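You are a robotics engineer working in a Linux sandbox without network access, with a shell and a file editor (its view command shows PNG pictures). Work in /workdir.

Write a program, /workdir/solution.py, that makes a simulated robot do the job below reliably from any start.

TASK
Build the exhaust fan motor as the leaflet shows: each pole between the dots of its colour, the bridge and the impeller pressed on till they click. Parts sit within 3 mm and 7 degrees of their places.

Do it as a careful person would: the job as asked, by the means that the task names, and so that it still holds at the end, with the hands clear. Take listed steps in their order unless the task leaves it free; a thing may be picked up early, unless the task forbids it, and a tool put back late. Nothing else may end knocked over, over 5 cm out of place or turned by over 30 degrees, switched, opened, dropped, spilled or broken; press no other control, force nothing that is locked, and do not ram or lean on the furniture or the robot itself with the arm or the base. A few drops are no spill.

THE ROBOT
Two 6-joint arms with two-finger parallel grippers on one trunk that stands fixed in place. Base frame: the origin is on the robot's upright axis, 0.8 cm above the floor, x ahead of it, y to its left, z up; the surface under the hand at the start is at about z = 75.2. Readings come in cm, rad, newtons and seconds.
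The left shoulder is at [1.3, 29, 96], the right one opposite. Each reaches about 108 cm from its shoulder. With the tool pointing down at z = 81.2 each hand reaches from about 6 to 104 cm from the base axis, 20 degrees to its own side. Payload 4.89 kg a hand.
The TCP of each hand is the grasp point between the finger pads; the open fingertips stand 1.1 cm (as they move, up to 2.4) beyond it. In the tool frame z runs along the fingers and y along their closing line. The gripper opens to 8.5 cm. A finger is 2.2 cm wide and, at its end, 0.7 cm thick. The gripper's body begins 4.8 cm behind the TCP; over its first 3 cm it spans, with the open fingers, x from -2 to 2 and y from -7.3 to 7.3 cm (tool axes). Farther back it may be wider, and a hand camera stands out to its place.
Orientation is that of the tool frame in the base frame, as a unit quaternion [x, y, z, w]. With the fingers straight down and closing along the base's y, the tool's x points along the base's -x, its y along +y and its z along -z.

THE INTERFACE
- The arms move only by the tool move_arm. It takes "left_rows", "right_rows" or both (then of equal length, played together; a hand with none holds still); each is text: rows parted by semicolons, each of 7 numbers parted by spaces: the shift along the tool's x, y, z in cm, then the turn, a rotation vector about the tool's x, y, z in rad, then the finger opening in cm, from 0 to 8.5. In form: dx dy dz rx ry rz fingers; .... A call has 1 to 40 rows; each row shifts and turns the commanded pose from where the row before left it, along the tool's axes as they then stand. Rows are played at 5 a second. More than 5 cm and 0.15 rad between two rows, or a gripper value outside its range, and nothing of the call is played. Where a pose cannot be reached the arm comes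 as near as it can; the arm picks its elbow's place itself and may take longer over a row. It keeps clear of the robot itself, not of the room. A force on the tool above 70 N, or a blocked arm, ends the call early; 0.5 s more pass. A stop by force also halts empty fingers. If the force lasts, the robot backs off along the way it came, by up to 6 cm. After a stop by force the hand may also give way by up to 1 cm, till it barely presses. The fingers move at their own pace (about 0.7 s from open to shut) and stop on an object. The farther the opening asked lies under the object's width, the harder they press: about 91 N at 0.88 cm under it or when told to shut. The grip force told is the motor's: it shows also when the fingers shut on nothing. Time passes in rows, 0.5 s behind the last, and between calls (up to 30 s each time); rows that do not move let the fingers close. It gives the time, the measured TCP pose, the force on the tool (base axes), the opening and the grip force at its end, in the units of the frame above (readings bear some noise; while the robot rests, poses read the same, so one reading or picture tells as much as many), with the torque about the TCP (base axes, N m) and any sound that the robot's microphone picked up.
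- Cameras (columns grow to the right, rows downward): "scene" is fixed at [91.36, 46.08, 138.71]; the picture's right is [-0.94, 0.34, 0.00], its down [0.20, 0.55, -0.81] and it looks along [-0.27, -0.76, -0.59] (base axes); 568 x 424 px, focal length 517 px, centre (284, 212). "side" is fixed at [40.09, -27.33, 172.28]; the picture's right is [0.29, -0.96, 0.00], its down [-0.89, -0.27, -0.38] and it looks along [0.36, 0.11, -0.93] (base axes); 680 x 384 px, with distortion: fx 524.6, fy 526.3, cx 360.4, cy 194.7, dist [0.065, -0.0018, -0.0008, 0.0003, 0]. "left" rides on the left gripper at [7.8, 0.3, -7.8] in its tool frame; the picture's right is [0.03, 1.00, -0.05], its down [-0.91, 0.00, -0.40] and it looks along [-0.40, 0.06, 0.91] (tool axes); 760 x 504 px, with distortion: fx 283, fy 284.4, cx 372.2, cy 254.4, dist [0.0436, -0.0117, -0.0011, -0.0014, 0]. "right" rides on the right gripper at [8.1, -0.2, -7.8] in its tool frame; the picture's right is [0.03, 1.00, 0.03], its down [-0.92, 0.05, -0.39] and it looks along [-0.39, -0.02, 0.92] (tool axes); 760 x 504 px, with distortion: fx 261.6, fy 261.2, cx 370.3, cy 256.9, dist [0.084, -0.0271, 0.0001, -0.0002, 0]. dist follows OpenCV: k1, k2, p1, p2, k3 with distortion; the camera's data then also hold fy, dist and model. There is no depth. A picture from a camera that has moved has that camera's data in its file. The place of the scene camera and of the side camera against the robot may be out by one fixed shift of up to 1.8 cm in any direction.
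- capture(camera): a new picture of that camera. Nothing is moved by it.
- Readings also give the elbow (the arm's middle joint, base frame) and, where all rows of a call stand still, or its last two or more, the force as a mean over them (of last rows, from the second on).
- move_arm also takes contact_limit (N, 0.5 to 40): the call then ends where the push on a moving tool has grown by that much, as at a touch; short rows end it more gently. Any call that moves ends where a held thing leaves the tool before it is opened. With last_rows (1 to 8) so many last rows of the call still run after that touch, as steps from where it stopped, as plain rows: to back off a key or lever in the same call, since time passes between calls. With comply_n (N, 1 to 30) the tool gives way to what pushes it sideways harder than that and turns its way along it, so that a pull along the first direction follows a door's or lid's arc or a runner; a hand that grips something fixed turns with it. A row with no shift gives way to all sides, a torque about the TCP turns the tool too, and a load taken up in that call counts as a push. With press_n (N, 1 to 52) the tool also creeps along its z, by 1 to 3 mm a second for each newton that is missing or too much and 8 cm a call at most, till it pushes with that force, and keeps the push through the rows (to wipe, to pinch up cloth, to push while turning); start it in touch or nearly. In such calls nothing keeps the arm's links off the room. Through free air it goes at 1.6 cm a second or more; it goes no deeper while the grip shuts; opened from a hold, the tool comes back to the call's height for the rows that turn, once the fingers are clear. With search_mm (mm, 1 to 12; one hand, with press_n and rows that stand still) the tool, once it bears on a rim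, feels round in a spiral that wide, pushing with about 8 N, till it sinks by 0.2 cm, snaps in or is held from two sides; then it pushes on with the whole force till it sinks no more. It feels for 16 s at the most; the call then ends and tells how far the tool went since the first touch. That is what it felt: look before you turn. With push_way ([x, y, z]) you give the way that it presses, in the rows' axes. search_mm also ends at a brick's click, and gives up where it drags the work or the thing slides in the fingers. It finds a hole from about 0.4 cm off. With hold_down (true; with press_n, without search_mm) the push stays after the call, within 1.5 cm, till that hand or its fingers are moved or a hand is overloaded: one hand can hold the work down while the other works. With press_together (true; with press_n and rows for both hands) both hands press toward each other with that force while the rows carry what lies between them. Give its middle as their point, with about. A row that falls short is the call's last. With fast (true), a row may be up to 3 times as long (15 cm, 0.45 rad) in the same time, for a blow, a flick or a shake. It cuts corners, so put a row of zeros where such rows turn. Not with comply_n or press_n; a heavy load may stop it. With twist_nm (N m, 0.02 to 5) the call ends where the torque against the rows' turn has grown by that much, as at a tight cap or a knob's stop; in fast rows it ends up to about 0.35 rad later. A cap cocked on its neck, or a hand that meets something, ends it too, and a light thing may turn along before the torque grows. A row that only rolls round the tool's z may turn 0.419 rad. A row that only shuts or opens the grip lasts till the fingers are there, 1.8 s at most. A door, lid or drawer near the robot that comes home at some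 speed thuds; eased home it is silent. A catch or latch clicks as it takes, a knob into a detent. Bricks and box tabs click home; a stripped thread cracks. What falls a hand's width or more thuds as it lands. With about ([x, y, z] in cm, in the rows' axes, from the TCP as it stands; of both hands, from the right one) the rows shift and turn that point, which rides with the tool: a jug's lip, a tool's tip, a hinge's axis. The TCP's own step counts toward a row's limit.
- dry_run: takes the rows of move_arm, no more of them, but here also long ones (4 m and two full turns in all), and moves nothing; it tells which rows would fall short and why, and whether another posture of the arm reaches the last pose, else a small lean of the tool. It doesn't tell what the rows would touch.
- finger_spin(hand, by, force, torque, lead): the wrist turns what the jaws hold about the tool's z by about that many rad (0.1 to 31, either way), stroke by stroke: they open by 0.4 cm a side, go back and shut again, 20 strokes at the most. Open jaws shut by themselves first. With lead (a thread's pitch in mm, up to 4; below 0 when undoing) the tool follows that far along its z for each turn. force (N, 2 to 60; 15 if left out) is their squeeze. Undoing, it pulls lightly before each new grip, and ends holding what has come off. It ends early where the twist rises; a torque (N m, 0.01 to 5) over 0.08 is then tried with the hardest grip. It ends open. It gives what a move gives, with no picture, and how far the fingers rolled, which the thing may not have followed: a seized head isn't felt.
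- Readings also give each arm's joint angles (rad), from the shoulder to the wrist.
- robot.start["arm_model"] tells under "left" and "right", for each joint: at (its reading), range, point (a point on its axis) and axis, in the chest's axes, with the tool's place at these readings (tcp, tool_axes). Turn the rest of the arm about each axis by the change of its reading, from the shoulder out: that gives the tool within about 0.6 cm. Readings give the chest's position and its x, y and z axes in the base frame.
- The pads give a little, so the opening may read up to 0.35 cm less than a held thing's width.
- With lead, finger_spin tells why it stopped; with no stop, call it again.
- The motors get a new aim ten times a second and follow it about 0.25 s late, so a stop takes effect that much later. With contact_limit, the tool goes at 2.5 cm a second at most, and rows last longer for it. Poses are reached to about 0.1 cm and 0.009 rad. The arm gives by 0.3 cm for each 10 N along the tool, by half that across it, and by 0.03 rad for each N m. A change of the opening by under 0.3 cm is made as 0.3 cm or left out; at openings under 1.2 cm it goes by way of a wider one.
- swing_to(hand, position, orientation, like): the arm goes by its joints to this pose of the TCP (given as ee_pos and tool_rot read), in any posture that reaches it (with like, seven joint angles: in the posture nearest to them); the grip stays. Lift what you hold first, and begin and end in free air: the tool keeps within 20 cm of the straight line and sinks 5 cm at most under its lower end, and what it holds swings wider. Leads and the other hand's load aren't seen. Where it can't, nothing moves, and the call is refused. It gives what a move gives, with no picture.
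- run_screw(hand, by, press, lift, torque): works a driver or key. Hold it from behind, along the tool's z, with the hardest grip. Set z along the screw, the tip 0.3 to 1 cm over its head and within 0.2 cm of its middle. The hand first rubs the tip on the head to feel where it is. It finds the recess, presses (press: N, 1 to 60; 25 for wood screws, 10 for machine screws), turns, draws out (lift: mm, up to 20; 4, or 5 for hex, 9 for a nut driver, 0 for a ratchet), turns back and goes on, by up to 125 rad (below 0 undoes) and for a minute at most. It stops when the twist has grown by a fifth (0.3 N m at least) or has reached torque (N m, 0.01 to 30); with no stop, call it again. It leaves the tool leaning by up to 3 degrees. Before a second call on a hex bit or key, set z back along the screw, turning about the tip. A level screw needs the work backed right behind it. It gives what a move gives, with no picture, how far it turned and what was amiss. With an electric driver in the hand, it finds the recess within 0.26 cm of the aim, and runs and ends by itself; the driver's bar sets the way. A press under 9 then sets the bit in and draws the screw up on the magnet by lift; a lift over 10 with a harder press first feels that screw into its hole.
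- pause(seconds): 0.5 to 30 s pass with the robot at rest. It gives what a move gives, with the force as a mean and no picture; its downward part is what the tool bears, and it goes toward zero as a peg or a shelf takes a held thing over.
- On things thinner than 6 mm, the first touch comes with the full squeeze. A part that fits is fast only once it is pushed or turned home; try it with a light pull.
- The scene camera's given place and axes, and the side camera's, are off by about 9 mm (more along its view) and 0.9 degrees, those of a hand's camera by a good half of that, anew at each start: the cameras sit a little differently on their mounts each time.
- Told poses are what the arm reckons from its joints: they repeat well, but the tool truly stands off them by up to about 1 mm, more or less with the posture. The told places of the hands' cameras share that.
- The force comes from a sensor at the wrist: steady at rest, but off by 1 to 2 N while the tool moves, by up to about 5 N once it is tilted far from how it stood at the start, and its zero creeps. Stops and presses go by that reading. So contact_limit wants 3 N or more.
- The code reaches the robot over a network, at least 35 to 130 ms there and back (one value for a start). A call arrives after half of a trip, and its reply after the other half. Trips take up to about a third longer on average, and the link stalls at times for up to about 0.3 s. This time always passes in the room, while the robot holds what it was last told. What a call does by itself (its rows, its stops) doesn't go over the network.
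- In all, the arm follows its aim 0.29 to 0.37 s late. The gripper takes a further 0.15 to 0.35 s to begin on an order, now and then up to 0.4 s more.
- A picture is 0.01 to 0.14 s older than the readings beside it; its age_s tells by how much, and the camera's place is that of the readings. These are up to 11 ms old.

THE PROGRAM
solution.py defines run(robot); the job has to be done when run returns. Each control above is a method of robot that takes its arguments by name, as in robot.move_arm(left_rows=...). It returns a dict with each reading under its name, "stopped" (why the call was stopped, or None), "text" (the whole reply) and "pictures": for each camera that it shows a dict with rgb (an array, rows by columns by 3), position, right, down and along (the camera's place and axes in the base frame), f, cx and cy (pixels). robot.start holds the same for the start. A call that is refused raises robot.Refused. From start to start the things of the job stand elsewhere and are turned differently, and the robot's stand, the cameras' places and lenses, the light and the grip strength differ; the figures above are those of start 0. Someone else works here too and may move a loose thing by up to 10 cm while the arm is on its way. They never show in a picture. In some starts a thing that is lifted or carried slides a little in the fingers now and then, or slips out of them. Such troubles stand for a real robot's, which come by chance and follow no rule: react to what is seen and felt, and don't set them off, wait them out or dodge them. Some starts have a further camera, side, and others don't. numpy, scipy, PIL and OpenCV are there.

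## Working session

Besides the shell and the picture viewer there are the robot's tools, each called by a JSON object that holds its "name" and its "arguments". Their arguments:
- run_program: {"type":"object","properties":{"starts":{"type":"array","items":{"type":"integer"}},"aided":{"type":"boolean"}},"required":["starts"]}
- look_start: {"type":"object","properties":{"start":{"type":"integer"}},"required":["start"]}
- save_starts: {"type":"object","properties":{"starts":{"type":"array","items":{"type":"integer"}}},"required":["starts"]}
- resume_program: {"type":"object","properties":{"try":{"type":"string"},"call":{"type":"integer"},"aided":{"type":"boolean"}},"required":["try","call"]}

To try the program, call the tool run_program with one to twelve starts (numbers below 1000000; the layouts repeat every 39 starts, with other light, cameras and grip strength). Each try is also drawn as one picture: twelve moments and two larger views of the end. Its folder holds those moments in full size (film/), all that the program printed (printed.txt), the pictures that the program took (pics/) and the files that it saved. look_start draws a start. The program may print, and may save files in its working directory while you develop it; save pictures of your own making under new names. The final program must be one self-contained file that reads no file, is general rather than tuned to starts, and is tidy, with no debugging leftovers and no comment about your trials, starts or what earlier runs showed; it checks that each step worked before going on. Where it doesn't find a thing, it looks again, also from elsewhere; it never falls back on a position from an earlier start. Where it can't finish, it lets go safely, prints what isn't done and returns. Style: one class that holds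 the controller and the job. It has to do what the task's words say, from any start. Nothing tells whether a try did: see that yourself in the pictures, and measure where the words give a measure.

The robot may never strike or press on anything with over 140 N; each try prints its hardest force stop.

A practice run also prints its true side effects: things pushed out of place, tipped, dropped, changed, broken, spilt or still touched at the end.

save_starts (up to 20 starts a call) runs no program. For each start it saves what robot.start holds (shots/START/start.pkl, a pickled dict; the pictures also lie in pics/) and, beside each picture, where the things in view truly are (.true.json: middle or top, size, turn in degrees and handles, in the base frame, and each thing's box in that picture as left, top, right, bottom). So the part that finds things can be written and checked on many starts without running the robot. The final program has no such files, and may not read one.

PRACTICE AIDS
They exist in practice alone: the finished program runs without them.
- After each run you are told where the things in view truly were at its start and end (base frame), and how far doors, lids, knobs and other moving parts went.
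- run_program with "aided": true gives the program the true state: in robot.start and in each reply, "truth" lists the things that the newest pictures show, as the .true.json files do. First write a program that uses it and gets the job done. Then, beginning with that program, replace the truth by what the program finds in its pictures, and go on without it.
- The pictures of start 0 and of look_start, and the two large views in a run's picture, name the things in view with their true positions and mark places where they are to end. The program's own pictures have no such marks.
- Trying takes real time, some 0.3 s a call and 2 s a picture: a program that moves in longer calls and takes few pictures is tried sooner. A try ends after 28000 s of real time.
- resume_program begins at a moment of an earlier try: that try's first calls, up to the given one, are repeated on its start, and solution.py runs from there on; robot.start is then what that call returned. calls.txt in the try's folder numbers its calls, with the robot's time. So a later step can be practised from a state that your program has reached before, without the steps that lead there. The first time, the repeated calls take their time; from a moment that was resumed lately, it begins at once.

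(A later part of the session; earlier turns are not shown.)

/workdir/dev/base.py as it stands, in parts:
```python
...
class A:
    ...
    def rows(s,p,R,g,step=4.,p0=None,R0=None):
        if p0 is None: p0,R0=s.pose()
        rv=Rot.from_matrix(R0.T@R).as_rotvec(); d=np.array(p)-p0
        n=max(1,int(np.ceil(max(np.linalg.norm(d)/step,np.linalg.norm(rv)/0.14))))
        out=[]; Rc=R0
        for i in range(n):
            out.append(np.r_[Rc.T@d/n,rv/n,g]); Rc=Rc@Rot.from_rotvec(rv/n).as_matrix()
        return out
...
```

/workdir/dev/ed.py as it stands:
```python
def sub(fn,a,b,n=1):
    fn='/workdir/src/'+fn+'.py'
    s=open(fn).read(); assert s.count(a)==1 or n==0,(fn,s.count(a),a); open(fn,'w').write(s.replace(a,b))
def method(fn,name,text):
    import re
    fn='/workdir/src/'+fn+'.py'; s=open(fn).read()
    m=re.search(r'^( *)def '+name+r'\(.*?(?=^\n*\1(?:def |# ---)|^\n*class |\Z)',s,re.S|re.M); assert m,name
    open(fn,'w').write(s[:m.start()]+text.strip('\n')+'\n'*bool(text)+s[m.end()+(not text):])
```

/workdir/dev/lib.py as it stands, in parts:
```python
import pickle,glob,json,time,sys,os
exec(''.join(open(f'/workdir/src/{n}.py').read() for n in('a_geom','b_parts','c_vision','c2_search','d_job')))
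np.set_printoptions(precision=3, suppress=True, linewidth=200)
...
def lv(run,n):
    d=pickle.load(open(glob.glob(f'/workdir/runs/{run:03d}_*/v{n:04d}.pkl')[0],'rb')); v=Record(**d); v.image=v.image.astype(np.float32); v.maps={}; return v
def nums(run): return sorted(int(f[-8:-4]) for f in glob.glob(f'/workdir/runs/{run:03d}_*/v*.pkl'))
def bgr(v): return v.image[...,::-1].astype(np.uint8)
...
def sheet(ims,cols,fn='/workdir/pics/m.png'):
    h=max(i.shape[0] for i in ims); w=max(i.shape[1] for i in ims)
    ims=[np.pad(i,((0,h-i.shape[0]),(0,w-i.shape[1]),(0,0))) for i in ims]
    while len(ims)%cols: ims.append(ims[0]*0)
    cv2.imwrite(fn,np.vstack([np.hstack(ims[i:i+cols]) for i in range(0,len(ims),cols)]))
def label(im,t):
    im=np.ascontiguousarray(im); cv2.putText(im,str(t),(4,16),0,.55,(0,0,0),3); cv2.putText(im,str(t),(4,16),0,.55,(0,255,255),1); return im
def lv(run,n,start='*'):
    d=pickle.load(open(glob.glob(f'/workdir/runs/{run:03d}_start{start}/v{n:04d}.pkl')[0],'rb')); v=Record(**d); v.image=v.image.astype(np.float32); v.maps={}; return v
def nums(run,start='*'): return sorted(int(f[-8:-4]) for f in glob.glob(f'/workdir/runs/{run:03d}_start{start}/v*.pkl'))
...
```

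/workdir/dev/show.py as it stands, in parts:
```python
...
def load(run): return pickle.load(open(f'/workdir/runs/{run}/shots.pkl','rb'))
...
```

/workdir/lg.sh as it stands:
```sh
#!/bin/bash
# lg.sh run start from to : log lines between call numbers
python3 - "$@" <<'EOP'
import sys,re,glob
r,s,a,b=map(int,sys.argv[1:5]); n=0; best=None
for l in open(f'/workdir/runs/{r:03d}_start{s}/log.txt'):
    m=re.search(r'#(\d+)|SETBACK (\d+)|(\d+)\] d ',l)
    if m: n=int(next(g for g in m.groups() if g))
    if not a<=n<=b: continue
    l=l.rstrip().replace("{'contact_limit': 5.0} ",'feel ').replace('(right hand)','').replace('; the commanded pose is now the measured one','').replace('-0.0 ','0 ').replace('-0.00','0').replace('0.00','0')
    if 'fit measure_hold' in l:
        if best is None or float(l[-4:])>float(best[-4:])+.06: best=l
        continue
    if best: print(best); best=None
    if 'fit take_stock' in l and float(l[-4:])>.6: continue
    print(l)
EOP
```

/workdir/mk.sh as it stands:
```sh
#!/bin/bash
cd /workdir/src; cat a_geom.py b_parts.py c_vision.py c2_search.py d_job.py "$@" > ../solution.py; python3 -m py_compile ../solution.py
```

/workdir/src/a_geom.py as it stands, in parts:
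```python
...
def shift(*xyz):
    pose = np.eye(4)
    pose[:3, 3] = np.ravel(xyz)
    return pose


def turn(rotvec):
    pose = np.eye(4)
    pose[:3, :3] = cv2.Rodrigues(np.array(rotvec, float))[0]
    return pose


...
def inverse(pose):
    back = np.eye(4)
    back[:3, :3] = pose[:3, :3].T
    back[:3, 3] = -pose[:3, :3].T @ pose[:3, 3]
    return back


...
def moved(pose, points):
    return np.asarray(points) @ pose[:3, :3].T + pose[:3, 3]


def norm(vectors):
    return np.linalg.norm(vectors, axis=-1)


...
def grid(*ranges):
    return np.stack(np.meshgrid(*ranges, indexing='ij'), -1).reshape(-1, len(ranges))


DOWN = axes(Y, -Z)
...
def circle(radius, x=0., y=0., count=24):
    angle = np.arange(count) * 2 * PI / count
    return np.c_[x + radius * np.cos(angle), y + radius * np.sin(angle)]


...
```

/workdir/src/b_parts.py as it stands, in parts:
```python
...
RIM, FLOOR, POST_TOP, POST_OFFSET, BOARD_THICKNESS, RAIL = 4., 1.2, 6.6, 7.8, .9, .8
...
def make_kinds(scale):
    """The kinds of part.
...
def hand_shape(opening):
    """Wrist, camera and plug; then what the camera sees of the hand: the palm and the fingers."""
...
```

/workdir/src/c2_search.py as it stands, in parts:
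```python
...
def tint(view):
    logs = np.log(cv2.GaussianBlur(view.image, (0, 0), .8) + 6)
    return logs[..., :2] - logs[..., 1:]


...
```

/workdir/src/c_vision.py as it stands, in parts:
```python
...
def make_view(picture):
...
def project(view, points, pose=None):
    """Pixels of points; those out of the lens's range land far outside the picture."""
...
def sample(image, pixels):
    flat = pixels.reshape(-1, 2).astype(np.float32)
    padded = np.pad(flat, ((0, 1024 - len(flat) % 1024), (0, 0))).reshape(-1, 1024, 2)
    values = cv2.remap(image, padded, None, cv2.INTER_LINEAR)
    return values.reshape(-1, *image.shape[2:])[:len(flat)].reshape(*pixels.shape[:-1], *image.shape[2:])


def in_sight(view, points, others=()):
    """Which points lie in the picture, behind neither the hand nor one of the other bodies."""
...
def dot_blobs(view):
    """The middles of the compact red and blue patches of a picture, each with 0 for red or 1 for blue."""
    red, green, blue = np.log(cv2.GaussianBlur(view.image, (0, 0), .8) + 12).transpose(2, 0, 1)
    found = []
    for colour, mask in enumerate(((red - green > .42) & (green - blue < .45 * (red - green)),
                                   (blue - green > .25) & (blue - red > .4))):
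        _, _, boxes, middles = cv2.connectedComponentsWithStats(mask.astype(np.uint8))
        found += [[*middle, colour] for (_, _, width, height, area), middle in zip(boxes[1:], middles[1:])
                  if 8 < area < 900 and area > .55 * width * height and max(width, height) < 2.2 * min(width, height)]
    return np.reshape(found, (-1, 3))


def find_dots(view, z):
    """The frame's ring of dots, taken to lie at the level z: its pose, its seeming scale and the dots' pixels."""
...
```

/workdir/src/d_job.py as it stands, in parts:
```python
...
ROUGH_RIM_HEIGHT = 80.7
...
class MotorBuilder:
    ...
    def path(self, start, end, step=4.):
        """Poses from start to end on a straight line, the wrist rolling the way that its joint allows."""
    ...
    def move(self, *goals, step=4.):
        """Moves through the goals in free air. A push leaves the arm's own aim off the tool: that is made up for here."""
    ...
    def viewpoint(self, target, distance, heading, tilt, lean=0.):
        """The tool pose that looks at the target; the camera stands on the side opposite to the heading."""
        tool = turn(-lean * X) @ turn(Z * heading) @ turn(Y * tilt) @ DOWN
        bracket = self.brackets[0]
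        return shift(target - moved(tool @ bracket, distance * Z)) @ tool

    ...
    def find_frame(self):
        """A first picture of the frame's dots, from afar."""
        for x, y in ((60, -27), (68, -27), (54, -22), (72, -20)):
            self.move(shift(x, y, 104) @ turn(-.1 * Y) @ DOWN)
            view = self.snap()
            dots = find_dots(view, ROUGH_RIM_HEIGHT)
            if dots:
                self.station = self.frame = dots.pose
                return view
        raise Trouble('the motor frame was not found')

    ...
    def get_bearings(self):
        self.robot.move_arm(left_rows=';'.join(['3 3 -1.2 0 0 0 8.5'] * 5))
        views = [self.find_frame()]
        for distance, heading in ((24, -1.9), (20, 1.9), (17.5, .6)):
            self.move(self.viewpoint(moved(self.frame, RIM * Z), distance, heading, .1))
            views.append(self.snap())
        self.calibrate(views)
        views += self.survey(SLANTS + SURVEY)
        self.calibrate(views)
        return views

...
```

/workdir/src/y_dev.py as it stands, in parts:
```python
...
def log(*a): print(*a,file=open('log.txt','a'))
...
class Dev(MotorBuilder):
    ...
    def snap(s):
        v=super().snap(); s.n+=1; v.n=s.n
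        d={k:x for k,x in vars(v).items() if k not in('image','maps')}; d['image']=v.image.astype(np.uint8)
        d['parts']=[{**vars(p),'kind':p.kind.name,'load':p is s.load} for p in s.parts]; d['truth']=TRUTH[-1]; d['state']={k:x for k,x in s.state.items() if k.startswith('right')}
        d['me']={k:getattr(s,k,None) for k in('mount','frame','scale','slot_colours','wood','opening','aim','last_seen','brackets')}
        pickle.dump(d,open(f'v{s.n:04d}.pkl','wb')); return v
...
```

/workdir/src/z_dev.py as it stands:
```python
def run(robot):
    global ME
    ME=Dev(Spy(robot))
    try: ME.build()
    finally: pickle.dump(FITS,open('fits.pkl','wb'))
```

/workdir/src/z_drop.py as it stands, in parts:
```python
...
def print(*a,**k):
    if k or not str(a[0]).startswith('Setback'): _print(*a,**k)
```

```bash
cd /workdir/dev && cat > t29.py <<'EOF'
from lib import *
seen=set()
for d in sorted(glob.glob('/workdir/runs/0*_start*')):
    run,start=int(d.split('/')[-1][:3]),int(d.split('start')[1])
    if run<7 or start in seen or not os.path.exists(d+'/v0009.pkl'): continue
    seen.add(start); rows=[]
    for n in (5,7,9):
        try: v=lv(run,n,start)
        except Exception: continue
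        L=np.log(cv2.GaussianBlur(v.image,(0,0),.8)+12); r,g,b=L.transpose(2,0,1)
        for c,mask in enumerate(((r-g>.42)&(g-b<.75*(r-g)),(b-g>.25)&(b-r>.4))):
            _,_,B,M=cv2.connectedComponentsWithStats(mask.astype(np.uint8))
            for (x,y,w,h,a),m in zip(B[1:],M[1:]):
                if 80<a<500 and a>.68*w*h and max(w,h)<1.4*min(w,h) and norm(m-[380,252])<170:
                    i=L[int(m[1]),int(m[0])]; o=np.median(sample(L,m+circle(.68*w)),0); rows.append([c,i[0]-i[1],i[1]-i[2],o[0]-o[1],o[1]-o[2]])
    R=np.array(rows); A,B=R[R[:,0]==0],R[R[:,0]==1]
    print(start,len(A),len(B),'red',A[:,1].min().round(2),A[:,2].max().round(2),(A[:,2]/A[:,1]).max().round(2),'blue',B[:,2].max().round(2),(B[:,1]+B[:,2]).max().round(2),'rim',R[:,3:].min(0).round(2),R[:,3:].max(0).round(2))
EOF
python3 t29.py
```

```text
10 8 6 red 0.96 -0.13 -0.13 blue -0.51 -0.84 rim [ 0.01 -0.08] [0.18 0.03]
12 12 12 red 0.87 0.03 0.03 blue -0.41 -0.71 rim [-0. -0.] [0.14 0.11]
18 7 10 red 0.88 0.1 0.1 blue -0.57 -0.97 rim [-0.1  -0.05] [0.07 0.05]
2 12 11 red 0.85 -0.08 -0.09 blue -0.48 -0.9 rim [-0.07 -0.02] [0.1  0.05]
23 12 10 red 0.92 0.25 0.21 blue -0.56 -0.81 rim [ 0.01 -0.04] [0.16 0.08]
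24 9 10 red 0.84 0.28 0.26 blue -0.59 -0.87 rim [-0.03 -0.04] [0.11 0.04]
29 9 9 red 1.01 -0.11 -0.1 blue -0.5 -0.92 rim [-0.04 -0.01] [0.12 0.05]
3 7 9 red 0.83 -0.02 -0.02 blue -0.58 -0.93 rim [-0.05 -0.08] [ 0.14 -0.02]
31 12 12 red 0.98 -0.02 -0.02 blue -0.49 -0.93 rim [-0.07 -0.  ] [0.11 0.11]
35 12 12 red 0.74 0.06 0.07 blue -0.4 -0.7 rim [-0.07  0.02] [0.12 0.1 ]
1 12 12 red 0.85 0.07 0.06 blue -0.52 -0.76 rim [ 0.02 -0.09] [0.15 0.02]
5 6 4 red 1.03 -0.0 -0.0 blue -0.48 -0.72 rim [ 0.05 -0.08] [0.21 0.08]
6 12 12 red 0.92 0.03 0.03 blue -0.46 -0.79 rim [-0.01  0.  ] [0.14 0.12]
7 12 12 red 0.86 0.3 0.27 blue -0.62 -0.9 rim [-0.01 -0.09] [0.14 0.03]
8 13 12 red 0.49 -0.02 -0.03 blue -0.49 -0.8 rim [ 0.01 -0.01] [0.26 0.84]
11 12 11 red 0.83 -0.02 -0.02 blue -0.55 -0.88 rim [-0.04 -0.08] [0.1  0.02]
13 12 12 red 0.74 0.04 0.04 blue -0.5 -0.82 rim [-0.05 -0.02] [0.08 0.03]
14 9 10 red 1.0 0.37 0.3 blue -0.57 -0.85 rim [ 0.01 -0.03] [0.17 0.12]
9 12 12 red 0.86 0.03 0.03 blue -0.43 -0.68 rim [-0.  0.] [0.16 0.09]
15 12 10 red 0.87 0.32 0.29 blue -0.54 -0.75 rim [ 0.05 -0.05] [0.18 0.08]
16 12 12 red 0.84 -0.02 -0.02 blue -0.39 -0.72 rim [-0.03 -0.  ] [0.12 0.11]
17 11 12 red 0.85 0.34 0.32 blue -0.64 -0.89 rim [-0.03 -0.09] [0.1  0.01]
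19 12 12 red 0.73 0.56 0.55 blue -0.6 -0.9 rim [-0.06  0.02] [0.08 0.11]
20 12 12 red 0.92 0.18 0.16 blue -0.51 -0.86 rim [-0.05  0.05] [0.1  0.13]
21 6 9 red 0.73 0.01 0.02 blue -0.59 -1.06 rim [-0.14 -0.08] [ 0.03 -0.01]
```

{"name": "save_starts", "arguments": {"starts": [100,101,102,103,104,105,106,107,108,109,110,111,112,113,114,115,116,117,118,119]}}

```text
shots/100: start.pkl, pics/000_scene.true.json, pics/000_right.true.json, pics/000_left.true.json, pics/000_side.true.json
shots/101: start.pkl, pics/000_scene.true.json, pics/000_right.true.json, pics/000_left.true.json, pics/000_side.true.json
shots/102: start.pkl, pics/000_scene.true.json, pics/000_right.true.json, pics/000_left.true.json, pics/000_side.true.json
shots/103: start.pkl, pics/000_scene.true.json, pics/000_right.true.json, pics/000_left.true.json, pics/000_side.true.json
shots/104: start.pkl, pics/000_scene.true.json, pics/000_right.true.json, pics/000_left.true.json, pics/000_side.true.json
shots/105: start.pkl, pics/000_scene.true.json, pics/000_right.true.json, pics/000_left.true.json, pics/000_side.true.json
shots/106: start.pkl, pics/000_scene.true.json, pics/000_right.true.json, pics/000_left.true.json, pics/000_side.true.json
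shots/107: start.pkl, pics/000_scene.true.json, pics/000_right.true.json, pics/000_left.true.json, pics/000_side.true.json
shots/108: start.pkl, pics/000_scene.true.json, pics/000_right.true.json, pics/000_left.true.json, pics/000_side.true.json
shots/109: start.pkl, pics/000_scene.true.json, pics/000_right.true.json, pics/000_left.true.json, pics/000_side.true.json
shots/110: start.pkl, pics/000_scene.true.json, pics/000_right.true.json, pics/000_left.true.json, pics/000_side.true.json
shots/111: start.pkl, pics/000_scene.true.json, pics/000_right.true.json, pics/000_left.true.json, pics/000_side.true.json
shots/112: start.pkl, pics/000_scene.true.json, pics/000_right.true.json, pics/000_left.true.json, pics/000_side.true.json
shots/113: start.pkl, pics/000_scene.true.json, pics/000_right.true.json, pics/000_left.true.json, pics/000_side.true.json
shots/114: start.pkl, pics/000_scene.true.json, pics/000_right.true.json, pics/000_left.true.json, pics/000_side.true.json
shots/115: start.pkl, pics/000_scene.true.json, pics/000_right.true.json, pics/000_left.true.json, pics/000_side.true.json
shots/116: start.pkl, pics/000_scene.true.json, pics/000_right.true.json, pics/000_left.true.json, pics/000_side.true.json
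shots/117: start.pkl, pics/000_scene.true.json, pics/000_right.true.json, pics/000_left.true.json, pics/000_side.true.json
shots/118: start.pkl, pics/000_scene.true.json, pics/000_right.true.json, pics/000_left.true.json, pics/000_side.true.json
shots/119: start.pkl, pics/000_scene.true.json, pics/000_right.true.json, pics/000_left.true.json, pics/000_side.true.json
```

{"name": "save_starts", "arguments": {"starts": [120,121,122,123,124,125,126,127,128,129,130,131,132,133,134,135,136,137,138,139]}}

```text
shots/120: start.pkl, pics/000_scene.true.json, pics/000_right.true.json, pics/000_left.true.json, pics/000_side.true.json
shots/121: start.pkl, pics/000_scene.true.json, pics/000_right.true.json, pics/000_left.true.json, pics/000_side.true.json
shots/122: start.pkl, pics/000_scene.true.json, pics/000_right.true.json, pics/000_left.true.json, pics/000_side.true.json
shots/123: start.pkl, pics/000_scene.true.json, pics/000_right.true.json, pics/000_left.true.json, pics/000_side.true.json
shots/124: start.pkl, pics/000_scene.true.json, pics/000_right.true.json, pics/000_left.true.json, pics/000_side.true.json
shots/125: start.pkl, pics/000_scene.true.json, pics/000_right.true.json, pics/000_left.true.json, pics/000_side.true.json
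shots/126: start.pkl, pics/000_scene.true.json, pics/000_right.true.json, pics/000_left.true.json, pics/000_side.true.json
shots/127: start.pkl, pics/000_scene.true.json, pics/000_right.true.json, pics/000_left.true.json, pics/000_side.true.json
shots/128: start.pkl, pics/000_scene.true.json, pics/000_right.true.json, pics/000_left.true.json, pics/000_side.true.json
shots/129: start.pkl, pics/000_scene.true.json, pics/000_right.true.json, pics/000_left.true.json, pics/000_side.true.json
shots/130: start.pkl, pics/000_scene.true.json, pics/000_right.true.json, pics/000_left.true.json, pics/000_side.true.json
shots/131: start.pkl, pics/000_scene.true.json, pics/000_right.true.json, pics/000_left.true.json, pics/000_side.true.json
shots/132: start.pkl, pics/000_scene.true.json, pics/000_right.true.json, pics/000_left.true.json, pics/000_side.true.json
shots/133: start.pkl, pics/000_scene.true.json, pics/000_right.true.json, pics/000_left.true.json, pics/000_side.true.json
shots/134: start.pkl, pics/000_scene.true.json, pics/000_right.true.json, pics/000_left.true.json, pics/000_side.true.json
shots/135: start.pkl, pics/000_scene.true.json, pics/000_right.true.json, pics/000_left.true.json, pics/000_side.true.json
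shots/136: start.pkl, pics/000_scene.true.json, pics/000_right.true.json, pics/000_left.true.json, pics/000_side.true.json
shots/137: start.pkl, pics/000_scene.true.json, pics/000_right.true.json, pics/000_left.true.json, pics/000_side.true.json
shots/138: start.pkl, pics/000_scene.true.json, pics/000_right.true.json, pics/000_left.true.json, pics/000_side.true.json
shots/139: start.pkl, pics/000_scene.true.json, pics/000_right.true.json, pics/000_left.true.json, pics/000_side.true.json
```

```bash
cd /workdir && ls shots | wc -l; ls shots/100 shots/100/pics; python3 -c "
import json,glob
f=glob.glob('shots/100/pics/*right.true.json')[0]; print(open(f).read()[:700])"; cd dev; python3 - <<'EOF'
from lib import *
sheet([label(cv2.resize(cv2.imread(glob.glob(f'/workdir/shots/{s}/pics/*right.png')[0])[::-1,::-1],None,fx=.5,fy=.5,interpolation=cv2.INTER_AREA),s) for s in range(100,112)],4)
EOF
```

```text
80
shots/100:
pics
start.pkl

shots/100/pics:
000_left.json
000_left.png
000_left.true.json
000_right.json
000_right.png
000_right.true.json
000_scene.json
000_scene.png
000_scene.true.json
000_side.json
000_side.png
000_side.true.json
{"time_s": 0.0, "things": [{"name": "red wound pole", "centre": [60.5, -13.1, 79.6], "size": [3.6, 3.1, 4.1], "yaw": 90.0, "tilt": 0, "foot_top_z": [77.5, 81.6], "box": [544, 279, 580, 310]}, {"name": "fibre separator", "centre": [78.3, -9.5, 80.1], "size": [2.2, 0.4, 5.1], "yaw": -178.0, "tilt": 0, "foot_top_z": [77.5, 82.6], "box": [544, 364, 561, 392]}, {"name": "blue wound pole", "centre": [68.5, -16.5, 79.6], "size": [3.6, 3.1, 4.1], "yaw": 58.0, "tilt": 0, "foot_top_z": [77.5, 81.6], "box": [511, 314, 542, 345]}, {"name": "fibre separator", "centre": [78.6, -13.1, 80.1], "size": [2.2, 0.4, 5.1], "yaw": -176.0, "tilt": 0, "foot_top_z":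 [77.5, 82.6], "box": [527, 364, 540, 386]}, {"name"
```

View /workdir/pics/m.png

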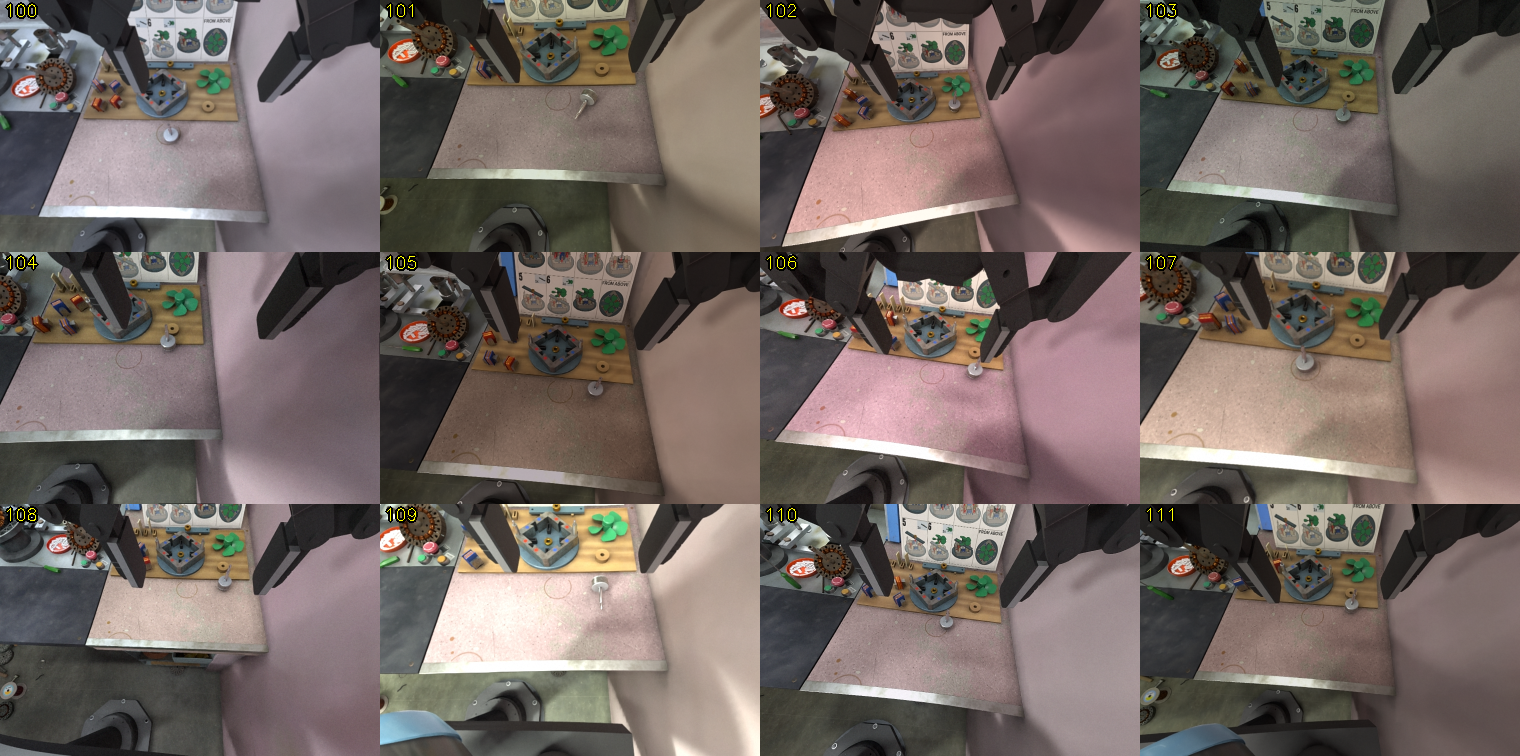

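```bash
cd /workdir/dev && cat > t30.py <<'EOF'
from lib import *
K=make_kinds(1.); rows={}
for st in sorted(int(x) for x in os.listdir('/workdir/shots') if x.isdigit()):
    S=pickle.load(open(f'/workdir/shots/{st}/start.pkl','rb')); v=make_view(S['pictures']['right']); T=tint(v)
    tool=shift(S['right_ee_pos']); tool[:3,:3]=Rotation.from_quat(S['right_tool_rot']).as_matrix()
    v.screens=[(Record(solids=hand_shape(8.5).solids[3:]),inverse(v.told)@tool)]
    th=[]
    for c in ('right','scene','left'): th+=json.load(open(f'/workdir/shots/{st}/pics/000_{c}.true.json'))['things']
    g=lambda n:next(t for t in th if t['name']==n)
    b=g('bearing bridge'); im=g('green impeller'); ro=g('cage rotor'); z0=im['foot_top_z'][0]
    station=shift(*b['centre'][:2],z0)@turn(Z*np.radians(b['yaw']+90))@shift(-13.7,2,0)
    def col(P,sel=None):
        P=P[in_sight(v,P)]
        if len(P)<3: return np.full(3,np.nan)
        px=project(v,P); c=np.c_[sample(T,px),sample(v.image,px).max(1)]
        if sel: c=c[np.argsort(c[:,:2]@sel)[:max(3,len(c)//3)]]
        return np.median(c,0)
    w=col(moved(station,grid(np.arange(-7.,10),np.r_[-22:-11,12:23],[0])))
    gr=col(np.array(im['centre'])+grid(np.arange(-4,4.1,.5),np.arange(-4,4.1,.5),[0]),[1,0])
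    sl=col(moved(station,grid(np.arange(12.5,15,.25),np.r_[-9:-4,1:6],[1.4])),[1,1])
    rows[st]=np.r_[w,(gr-w)[:2],(sl-w)[:2],v.image.mean(),(v.image.max(2)>250).mean()]
R=np.array(list(rows.values())); ids=np.array(list(rows))
for k,nm in enumerate('wood_a wood_b wood_max green_a green_b slate_a slate_b mean sat'.split()):
    o=np.argsort(R[:,k]); o=o[~np.isnan(R[o,k])]; print(nm,'med %.2f'%np.nanmedian(R[:,k]),[(int(ids[i]),round(float(R[i,k]),2)) for i in [*o[:4],*o[-4:]]])
EOF
python3 t30.py
```

```text
wood_a med 0.21 [(128, 0.07), (21, 0.08), (19, 0.1), (103, 0.1), (123, 0.31), (5, 0.31), (124, 0.32), (113, 0.32)]
wood_b med 0.36 [(21, 0.21), (11, 0.23), (3, 0.24), (100, 0.24), (105, 0.44), (127, 0.45), (36, 0.48), (101, 0.49)]
wood_max med 116.07 [(17, 89.3), (138, 91.33), (103, 95.28), (23, 96.62), (114, 155.84), (9, 159.24), (13, 161.61), (109, 222.66)]
green_a med -1.10 [(36, -1.39), (121, -1.34), (23, -1.29), (6, -1.26), (4, -0.94), (30, -0.94), (136, -0.94), (132, -0.92)]
green_b med 0.09 [(18, -0.13), (104, -0.03), (7, -0.02), (34, -0.02), (25, 0.24), (29, 0.24), (26, 0.25), (113, 0.3)]
slate_a med -0.40 [(28, -0.48), (121, -0.48), (25, -0.48), (2, -0.47), (19, -0.34), (30, -0.33), (14, -0.32), (131, -0.32)]
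slate_b med -0.42 [(18, -0.55), (105, -0.51), (135, -0.51), (138, -0.49), (113, -0.35), (21, -0.34), (129, -0.33), (112, -0.33)]
mean med 100.70 [(138, 71.32), (121, 77.93), (136, 79.22), (29, 79.67), (9, 127.87), (118, 128.44), (35, 144.62), (109, 150.91)]
sat med 0.00 [(3, 0.0), (4, 0.0), (8, 0.0), (30, 0.0), (107, 0.02), (9, 0.03), (35, 0.03), (109, 0.13)]
```

```bash
cd /workdir/dev && python3 - <<'EOF'
from ed import *
sub('c_vision',"(green - blue < .45 * (red - green))","(green - blue < .9 * (red - green))")
sub('d_job',"""        for distance, heading in ((24, -1.9), (20, 1.9), (17.5, .6)):
            self.move(self.viewpoint(moved(self.frame, RIM * Z), distance, heading, .1))
            views.append(self.snap())
""","""        for distance, heading in ((24, -1.9), (20, 1.9), (17.5, .6), (21, -.7), (23, 1.3), (26, 0), (20, -1.3)):
            if len(views) < 4:
                self.move(self.viewpoint(moved(self.frame, RIM * Z), distance, heading, .1))
                view = self.snap()
                if find_dots(view, ROUGH_RIM_HEIGHT):
                    views.append(view)
""")
sub('d_job',"""        for x, y in ((60, -27), (68, -27), (54, -22), (72, -20)):
            self.move(shift(x, y, 104) @ turn(-.1 * Y) @ DOWN)""","""        for x, y, z in ((60, -27, 104), (68, -27, 104), (54, -22, 104), (72, -20, 104), (72, -30, 100), (60, -30, 100)):
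            self.move(shift(x, y, z) @ turn(-.1 * Y) @ DOWN)""")
EOF
cat > t31.py <<'EOF'
from lib import *
seen=set()
for d in sorted(glob.glob('/workdir/runs/0*_start*')):
    run,start=int(d.split('/')[-1][:3]),int(d.split('start')[1])
    if run<7 or start in seen or not os.path.exists(d+'/v0009.pkl'): continue
    seen.add(start); out=[]
    for n in [n for n in nums(run,start) if n<26]:
        v=lv(run,n,start); v.pose=v.told; t=time.time(); D=find_dots(v,80.7); out.append(f'{D.merit:.1f}' if D else '---')
    print(start,*out)
EOF
python3 t31.py; cd ..; ./mk.sh y_dev.py z_dev.py; for s in 15 16 17 20 21; do echo "## $s"; ./sm.sh 22 $s | grep -v "fit examine\|take_stock\|rotor \["; grep "fit review" runs/022_start$s/log.txt | awk '{printf "%s:%s ",$3,$NF}'; echo; done
```

```text
10 7.7 7.8 7.9 7.8 --- 7.7 5.8 6.8 --- 6.8
12 7.6 7.9 7.9 7.9 --- 6.8 5.8 7.8 --- 6.9
18 7.9 7.9 7.9 7.9 --- 7.9 --- 7.0 --- 6.0
2 7.8 8.0 7.9 7.9 --- 7.9 5.9 7.9 --- 6.8
23 7.8 7.9 7.9 7.9 --- 7.7 7.7 7.7 5.9 7.9
24 7.9 7.9 8.0 7.9 --- 7.9 5.8 7.8 5.7 7.0
29 7.7 7.9 7.9 7.8 --- 7.8 5.8 7.5 5.9 7.8
3 7.7 7.9 7.9 7.9 --- 7.8 --- 6.9 --- 6.0
31 7.8 7.8 7.8 7.8 --- 7.7 5.6 6.8 --- 5.9
35 7.9 7.9 7.9 7.9 --- 7.9 5.6 7.8 --- 5.8
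1 7.8 7.9 7.9 7.9 7.9 7.9 --- 6.9 7.8 7.9 --- 5.9
5 --- 7.7 7.8 7.9 7.8 7.9 7.9 --- 7.7 --- 6.8 ---
6 7.8 7.9 7.9 7.9 7.9 7.9 --- 7.9 5.9 7.9 --- 5.9
7 7.8 7.9 7.9 7.9 7.9 7.9 --- 7.9 7.8 7.8 --- ---
8 7.9 7.9 7.9 7.9 7.9 7.9 --- 7.9 6.5 6.9 5.7 6.9
11 7.8 7.9 7.9 7.9 7.8 7.9 --- 7.9 --- 6.9 --- 5.8
13 7.8 7.9 7.8 7.8 7.9 7.9 --- 7.7 5.8 7.4 --- 5.9
14 6.7 7.9 7.9 7.9 7.9 7.8 --- 7.8 7.7 6.9 5.7 6.9
9 7.9 7.9 7.9 7.9 7.9 7.9 --- 7.8 --- 6.9 --- ---
15 7.9 7.9 7.9 7.9 7.9 7.9 --- 7.9 6.9 6.9 --- 6.8
16 7.8 7.9 7.9 7.9 7.9 7.9 --- 7.7 7.6 7.8 --- 6.9
17 7.6 7.8 7.8 7.8 7.9 7.9 --- 7.6 7.4 7.7 --- 5.9
19 5.9 7.9 7.9 7.9
20 7.8 7.9 7.9 7.8 7.9 7.9 --- 7.8 --- 6.9 --- 6.9
21 7.9 7.9 7.9 7.9 7.9 7.9 --- 7.9 5.8 7.9 5.9 7.9
## 15
  #35 t100.1 {} at [72.44, -25.23, 86.64] off 0 F [-0.1, -0.2, 0.5] g 1.17 0.0 ['stopped in row 16 : the held thing left the tool']
!! SETBACK 35 the red pole slipped out of the fingers
   find red pole in 3: -2.66 2.57 1.18 / -0.8 0.3 133.6 merit 0.77 2s
  #55 t138.9 {} at [78.6, -9.58, 90.67] off 0 F [-0.2, 0.0, -0.4] g 1.17 0.0 ['heard: thud', 'stopped in row 5 : the held thing left the tool']
!! SETBACK 55 the red pole slipped out of the fingers
   find red pole in 3: 3.65 21.24 0 / 0.1 0.0 -116.9 merit 0.77 2s
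   find separator in 2: 12.00 8.86 0.02 / -0.3 -0.4 19.0 merit 0.66 3s
   hold blue pole [108] [0.49, 0.69, 0.78, 0.71, 0.44, 0.42, 0.41]
   hold separator [158] [0.74, 0.94, 0.59, 0.57, 0.48, 0.52, 0.61]
   fit review separator [181] d 0.17 0.04 0.02 / -0.1 1.2 0.6 share 0.51
   fit review separator [199] d 0.17 0.06 0.01 / 0.1 0.7 0.3 share 0.46
  #213 t451.8 {'press_n': 9} at [75.16, -27.82, 84.96] off 0 F [-2.9, -1.8, 5.7] g 2.64 41.7 ['heard: snap']
  #241 t512.7 {'press_n': 25} at [75.36, -27.76, 90.13] off 0 F [-3.9, 0.4, 25.8] g 0.0 37.8 ['heard: snap']
red:0.84 blue:0.77 blue:0.88 red:0.83 red:0.79 blue:0.82 blue:0.71 separator:0.68 separator:0.96 separator:1.00 separator:0.51 red:0.84 red:0.81 blue:0.76 blue:0.77 separator:0.85 separator:0.94 separator:1.00 separator:0.46 rotor:0.52 red:0.87 red:0.81 blue:0.75 bridge:0.91 separator:0.92 separator:1.00 red:0.87 impeller:0.88 
## 16
== take separator #127 from 12.38 22.31 0 / -1.6 1.1 179.2 seat 0 c5.1 w2.22 o3.4 tip[-0.  -0.4  4.3] t1/1 r-1.3/-1.6
  #197 t484.9 {'press_n': 25} at [70.31, -33.94, 86.92] off 0 F [-5.7, 2.9, 24.3] g 0.0 48.2 ['heard: snap']
  #214 t526.2 feel at [69.34, -36.78, 89.69] off 0 F [0.7, 1.0, -2.1] g 3.41 39.6 ['heard: snap', "stopped in row 18 : CONTACT"]
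red:0.83 red:0.86 blue:0.89 blue:0.83 red:0.83 red:0.87 blue:0.75 blue:0.79 separator:1.00 separator:0.97 separator:0.95 separator:0.97 red:0.85 red:0.84 blue:0.79 blue:0.80 separator:1.00 separator:0.99 separator:0.96 separator:0.94 rotor:0.53 red:0.85 blue:0.77 bridge:0.91 separator:1.00 separator:0.96 impeller:0.92 
## 17
   hold red pole [84] [0.43, 0.52, 0.65, 0.66, 0.43, 0.37, 0.32]
   hold separator [102] [0.84, 0.89, 0.6, 0.55, 0.6, 0.45, 0.54]
  #197 t437.4 {'press_n': 25} at [76.67, -39.06, 86.11] off 0 F [-5.7, 0.1, 24.5] g 0.0 42.3 ['heard: snap']
  #214 t477.7 feel at [75.99, -41.84, 88.99] off 0 F [-1.1, -0.5, 0.8] g 3.43 32.3 ['heard: snap', "stopped in row 20 : CONTACT"]
red:0.84 red:0.78 blue:0.80 blue:0.67 red:0.87 red:0.78 blue:0.79 blue:0.67 separator:0.96 separator:1.00 separator:0.98 separator:0.95 red:0.85 red:0.77 blue:0.81 blue:0.66 separator:0.96 separator:0.90 separator:0.90 separator:0.90 rotor:0.53 red:0.80 blue:0.74 bridge:0.85 separator:1.00 separator:0.83 impeller:0.88 
## 20
   find red pole in 2: 4.90 21.03 -0.05 / 0.1 -0.5 2.4 merit 0.56 4s
   find red pole in 3: 4.93 21.00 -0.05 / -0.2 -0.4 1.7 merit 0.78 2s
   hold bridge [192] [0.84, 0.88, 0.3, 0.3, 0.33, 0.3, 0.26]
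  #204 t436.2 {'press_n': 35} at [63.28, -41.31, 87.35] off 0 F [-8.9, 0.5, 34.9] g 0.0 47.9 ['heard: snap']
  #230 t495.2 {'press_n': 25} at [63.17, -44.2, 91.76] off 0 F [-2.9, -1.0, 25.3] g 0.0 49.1 ['heard: snap']
red:0.86 blue:0.89 blue:0.84 red:0.85 red:0.86 blue:0.80 blue:0.83 separator:0.96 separator:0.95 separator:1.00 separator:1.00 red:0.84 red:0.85 blue:0.75 blue:0.84 separator:0.97 separator:0.92 separator:1.00 rotor:0.69 red:0.84 red:0.84 blue:0.83 bridge:0.83 separator:1.00 impeller:0.88 
## 21
  #53 t131.5 {} at [67.29, -34.29, 85.82] off 0 F [0.0, 0.1, 0.0] g 1.15 0.0 ['stopped in row 2 : the held thing left the tool']
!! SETBACK 53 the red pole slipped out of the fingers
   find red pole in 3: -2.37 2.41 1.14 / -0.2 0.4 135.0 merit 0.83 2s
== take separator #117 from 11.96 16.64 -0.04 / 0.2 -0.3 10.1 seat 1 c4.3 w0.38 o1.0 tip[ 0.2 -0.   4.2] t16/16 r-0.1/-1.6
== take separator #133 from 11.59 14.22 0 / 0 -0.2 -0.8 seat 0 c5.2 w2.09 o3.3 tip[0. 0. 4.] t0/0 r-1.5/1.4
  #204 t502.1 {'press_n': 35} at [69.77, -33.99, 85.76] off 0 F [-7.7, -0.8, 35.0] g 0.0 34.9 ['heard: snap']
  #232 t563.9 {'press_n': 44} at [70.18, -36.52, 89.85] off 0 F [-7.5, 0.8, 44.1] g 0.0 34.9 ['heard: snap']
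blue:0.80 red:0.81 blue:0.79 blue:0.86 red:0.83 red:0.84 blue:0.76 blue:0.88 separator:1.00 separator:0.95 separator:0.94 separator:0.82 red:0.87 red:0.82 blue:0.82 blue:0.86 separator:1.00 separator:0.92 separator:0.97 separator:0.91 rotor:0.80 red:0.82 blue:0.88 bridge:0.90 separator:1.00 separator:0.93 red:0.80 impeller:0.92 
```

```bash
cd /workdir && ./lg.sh 22 15 112 182 | grep -v "examine\|take_stock\|follow" | cut -c1-170; cd dev; python3 - <<'EOF'
from lib import *
ims=[]
for n in (179,181,199):
    try: v=lv(22,n,15)
    except Exception as e: print(n,e); continue
    c=project(v,moved(v.me['frame'],[0,2,3])).astype(int); ims.append(label(cv2.resize(bgr(v)[max(c[1]-90,0):c[1]+90,c[0]-90:c[0]+90],None,fx=3.5,fy=3.5,interpolation=cv2.INTER_CUBIC)[::-1,::-1],n))
sheet(ims,3)
EOF
```

```text
   fit check_seated blue pole [113] d -0.09 0.03 0.01 / 0.0 0.2 0.3 share 0.77
   fit check_seated blue pole [113] d -0.02 0.03 0 / 0.1 0.1 0.2 share 0.79
  seated 2 -0.09 0.03 0.01 / 0.0 0.2 0.3
   fit review blue pole [115] d -0.01 0 0 / 0.4 0.0 -0.1 share 0.77
   fit review blue pole [115] d 0.03 -0.02 0 / -0.1 0.1 -0.5 share 0.88
   fit review red pole [115] d 0 0.01 0 / 0.3 0.0 0.3 share 0.83
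   fit review red pole [115] d 0.03 0.01 0 / 0.1 -0.4 0.0 share 0.79
== take separator #119 from 12.41 13.86 0 / -0.1 -0.3 -0.5 seat 3 c1.0 w0.41 o1.6 tip[ 0. -0.  4.] t0/0 r0.2/1.5
   fit take separator [121] d -0.04 0 0 / 0 0 0.5 share 0.84
  #122 t279.5 feel at [87.34, -13.69, 82.45] off 0.03 F [0.2, -0.6, 0.3] g 1.65 0.0 []
  #124 t283.2 {'contact_limit': 9.0} at [87.33, -13.7, 83.95] off 0.02 F [0.2, -0.5, -0.2] g 0.39 43.7 []
  held 0.39 43.7
   fit measure_hold separator [126] d 0 -0.01 0.04 / -0.2 0.2 -0.1 share 0.76
  #128 t292.4 feel at [75.25, -32.59, 83.68] off 0 F [-0.4, -0.5, 1.1] g 0.39 44.1 ["stopped in row 15 : CONTACT"]
   err 0 0 0.06 / 0.2 -0.1 0.0
   fit check_seated separator [131] d -0.02 -0.01 -0.01 / 0 -0.2 0.2 share 0.93
   fit check_seated separator [131] d -0.03 0 -0.01 / -0.2 -0.3 0.2 share 0.93
  seated 3 -0.02 -0.01 -0.01 / 0 -0.2 0.2
== take separator #135 from 12.04 8.81 0.01 / -0.3 -0.2 19.5 seat 1 c1.0 w0.41 o1.6 tip[0. 0. 4.] t0/0 r-0.2/-1.5
   fit take separator [137] d -0.01 0.03 0 / 0.1 0 0.7 share 0.69
  #138 t310.1 feel at [87.02, -18.71, 82.5] off 0.06 F [0.2, -0.2, 0.2] g 1.59 0.0 []
  #140 t313.7 {'contact_limit': 9.0} at [87.02, -18.72, 83.95] off 0.04 F [-0.2, -0.2, -0.5] g 0.39 43.7 []
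  held 0.39 43.7
   fit measure_hold separator [142] d 0 0 0.01 / -0.3 0.0 -0.3 share 0.72
  #144 t322.7 feel at [75.12, -23.03, 83.71] off 0 F [0.4, -0.6, 0.9] g 0.39 43.8 ["stopped in row 16 : CONTACT"]
   err 0.04 -0.01 0.05 / -0.2 -0.2 -0.1
   fit check_seated separator [147] d 0 0.01 0.01 / 0.5 0.3 0.1 share 0.82
   fit check_seated separator [147] d -0.02 0.02 0 / 0.6 0.1 0.2 share 0.81
  seated 1 0 0.01 0.01 / 0.5 0.3 0.1
== take separator #151 from 12.76 17.74 0.03 / 0.0 -0.2 -1.6 seat 0 c1.4 w0.41 o1.6 tip[ 0. -0.  4.] t0/0 r0.2/-0.0
   fit take separator [153] d -0.03 0.01 0 / 0.1 0 1.1 share 0.72
  #154 t339.9 feel at [87.61, -9.86, 82.46] off 0.02 F [-0.4, -0.1, 0.5] g 1.56 0.0 []
  #156 t343.6 {'contact_limit': 9.0} at [87.64, -9.84, 83.97] off 0.02 F [-0.2, -0.3, -0.8] g 0.39 43.8 []
  held 0.39 43.8
   fit measure_hold separator [158] d 0.07 0.01 0.08 / -0.1 -0.4 -0.2 share 0.94
  #160 t351.3 feel at [79.95, -27.75, 83.69] off 0 F [0.1, -0.4, 0.6] g 0.39 44.6 ["stopped in row 17 : CONTACT"]
   err -0.03 -0.03 -0.06 / -0.3 0.2 0.1
   fit check_seated separator [163] d -0.04 0.01 -0.01 / 0.4 -0.5 0.9 share 1.00
   fit check_seated separator [163] d -0.03 0.03 -0.01 / 0.6 -0.3 0.8 share 1.00
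  seated 0 -0.04 0.01 -0.01 / 0.4 -0.5 0.9
== take separator #167 from 12.09 24.27 -0.01 / 0.0 -0.1 -3.0 seat 2 c1.4 w0.41 o1.6 tip[ 0. -0.  4.] t0/0 r0.3/-0.0
   fit take separator [169] d -0.04 0.03 0 / 0.0 0 0.3 share 0.82
  #170 t368.5 feel at [86.88, -3.22, 82.47] off 0.10 F [-0.3, -0.6, 0.1] g 1.59 0.0 []
  #172 t372.1 {'contact_limit': 9.0} at [86.84, -3.25, 83.96] off 0.06 F [-0.2, -0.9, -0.6] g 0.39 44.0 []
  held 0.39 44.0
   fit measure_hold separator [174] d 0.02 0.03 0.02 / 0.0 -0.1 -0.3 share 0.81
  #176 t380.7 feel at [70.49, -27.89, 83.68] off 0 F [-0.2, -0.6, 0.8] g 0.39 43.6 ["stopped in row 16 : CONTACT"]
   err 0.02 0.05 0.02 / 0.2 -0.1 0.1
   fit check_seated separator [179] d -0.01 0.04 0 / 0.2 0.0 1.1 share 0.95
   fit check_seated separator [179] d -0.02 0 -0.01 / 0.0 -0.1 1.0 share 0.96
  seated 2 0.01 -0.04 0 / 0.0 -0.3 -178.9
   fit review blue pole [181] d -0.02 0.01 0 / 0.1 0.3 -0.4 share 0.82
   fit review blue pole [181] d 0.01 -0.13 0 / -1.7 0.3 -1.4 share 0.71
   fit review separator [181] d -0.03 0.05 0 / 0.2 0.1 -1.3 share 0.68
   fit review separator [181] d 0 0.03 0 / 0.2 0.2 0.6 share 0.96
   fit review separator [181] d 0.01 0 0 / 0.1 0.1 -0.9 share 1.00
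   fit review separator [181] d 0.17 0.04 0.02 / -0.1 1.2 0.6 share 0.51
   fit review red pole [181] d -0.01 -0.10 0.01 / 0.4 0.2 1.5 share 0.84
   fit review red pole [181] d 0.02 -0.01 0 / -0.2 -0.4 -0.1 share 0.81
```

View /workdir/pics/m.png

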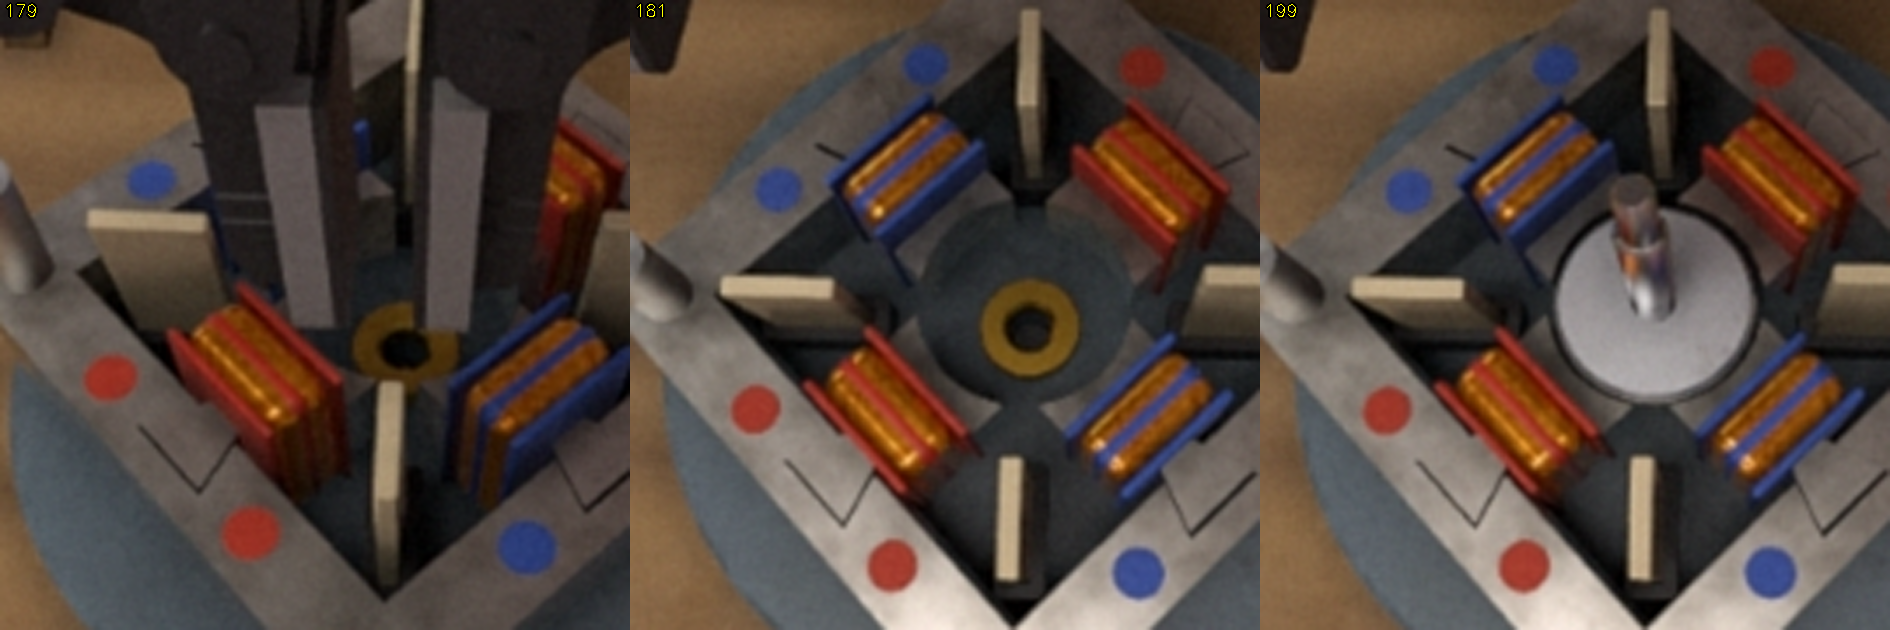

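```bash
cd /workdir; ./sm.sh 19 14 | grep -v "fit " | sed -n 1,40p | cut -c1-170 | tail -22; ./sm.sh 17 8 | grep -v "fit " | grep -B3 -A3 -m1 "neither" | cut -c1-170
```

```text
!! SETBACK 197 the separator slipped out of the fingers
   find separator in 3: -0.52 -2.65 2.82 / -89.7 -1.0 -12.8 merit 0.72 5s
!! inject drop separator 218
!! SETBACK 219 the separator slipped out of the fingers
   find separator in 3: 9.28 9.48 1.01 / -7.7 -90.2 -8.3 merit 0.77 1s
== take separator #233 from 12.14 16.82 -0.03 / 0.0 -0.8 -177.0 seat 3 c4.7 w0.38 o1.0 tip[-0.1 -0.   4.3] t8/8 r0.1/1.3
== take separator #265 from 9.24 9.32 1.10 / -15.2 -89.0 -0.8 seat None c9.1 w0.38 o1.6 tip[0.  0.  1.1] t37/54 r0.2/-0.3
!! SETBACK 296 the separator can be neither gripped nor pushed as it lies
   find separator in 2: -0.26 -2.41 1.38 / -73.7 -6.7 -15.8 merit 0.59 2s
!! SETBACK 304 the separator can be neither gripped nor pushed as it lies
!! SETBACK 312 the separator can be neither gripped nor pushed as it lies
!! SETBACK 320 the separator can be neither gripped nor pushed as it lies
!! SETBACK 328 the separator can be neither gripped nor pushed as it lies
   find separator in 2: -0.33 -2.38 1.30 / 2.6 101.2 142.4 merit 0.55 3s
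!! SETBACK 336 the separator can be neither gripped nor pushed as it lies
!! SETBACK 344 the separator can be neither gripped nor pushed as it lies
!! SETBACK 352 the separator can be neither gripped nor pushed as it lies
!! SETBACK 360 the separator can be neither gripped nor pushed as it lies
!! SETBACK 368 the separator can be neither gripped nor pushed as it lies
!! SETBACK 376 the separator can be neither gripped nor pushed as it lies
!! SETBACK 384 the separator can be neither gripped nor pushed as it lies
!! SETBACK 392 the separator can be neither gripped nor pushed as it lies
!! SETBACK 265 the separator is no longer where it was
== take separator #273 from 12.18 31.99 -0.73 / -4.6 -124.2 125.5 seat None c12.8 w2.26 o3.5 tip[ 0.  -0.5  3.9] t36/53 r-1.6/-0.4
   hold separator [280] [0.74, 0.81, 0.42, 0.25, 0.25, 0.22, 0.16, 0.97, 0.96, 0.54, 0.64, 0.58, 0.53]
!! SETBACK 304 the separator can be neither gripped nor pushed as it lies
!! SETBACK 312 the separator can be neither gripped nor pushed as it lies
!! SETBACK 320 the separator can be neither gripped nor pushed as it lies
!! SETBACK 328 the separator can be neither gripped nor pushed as it lies
```

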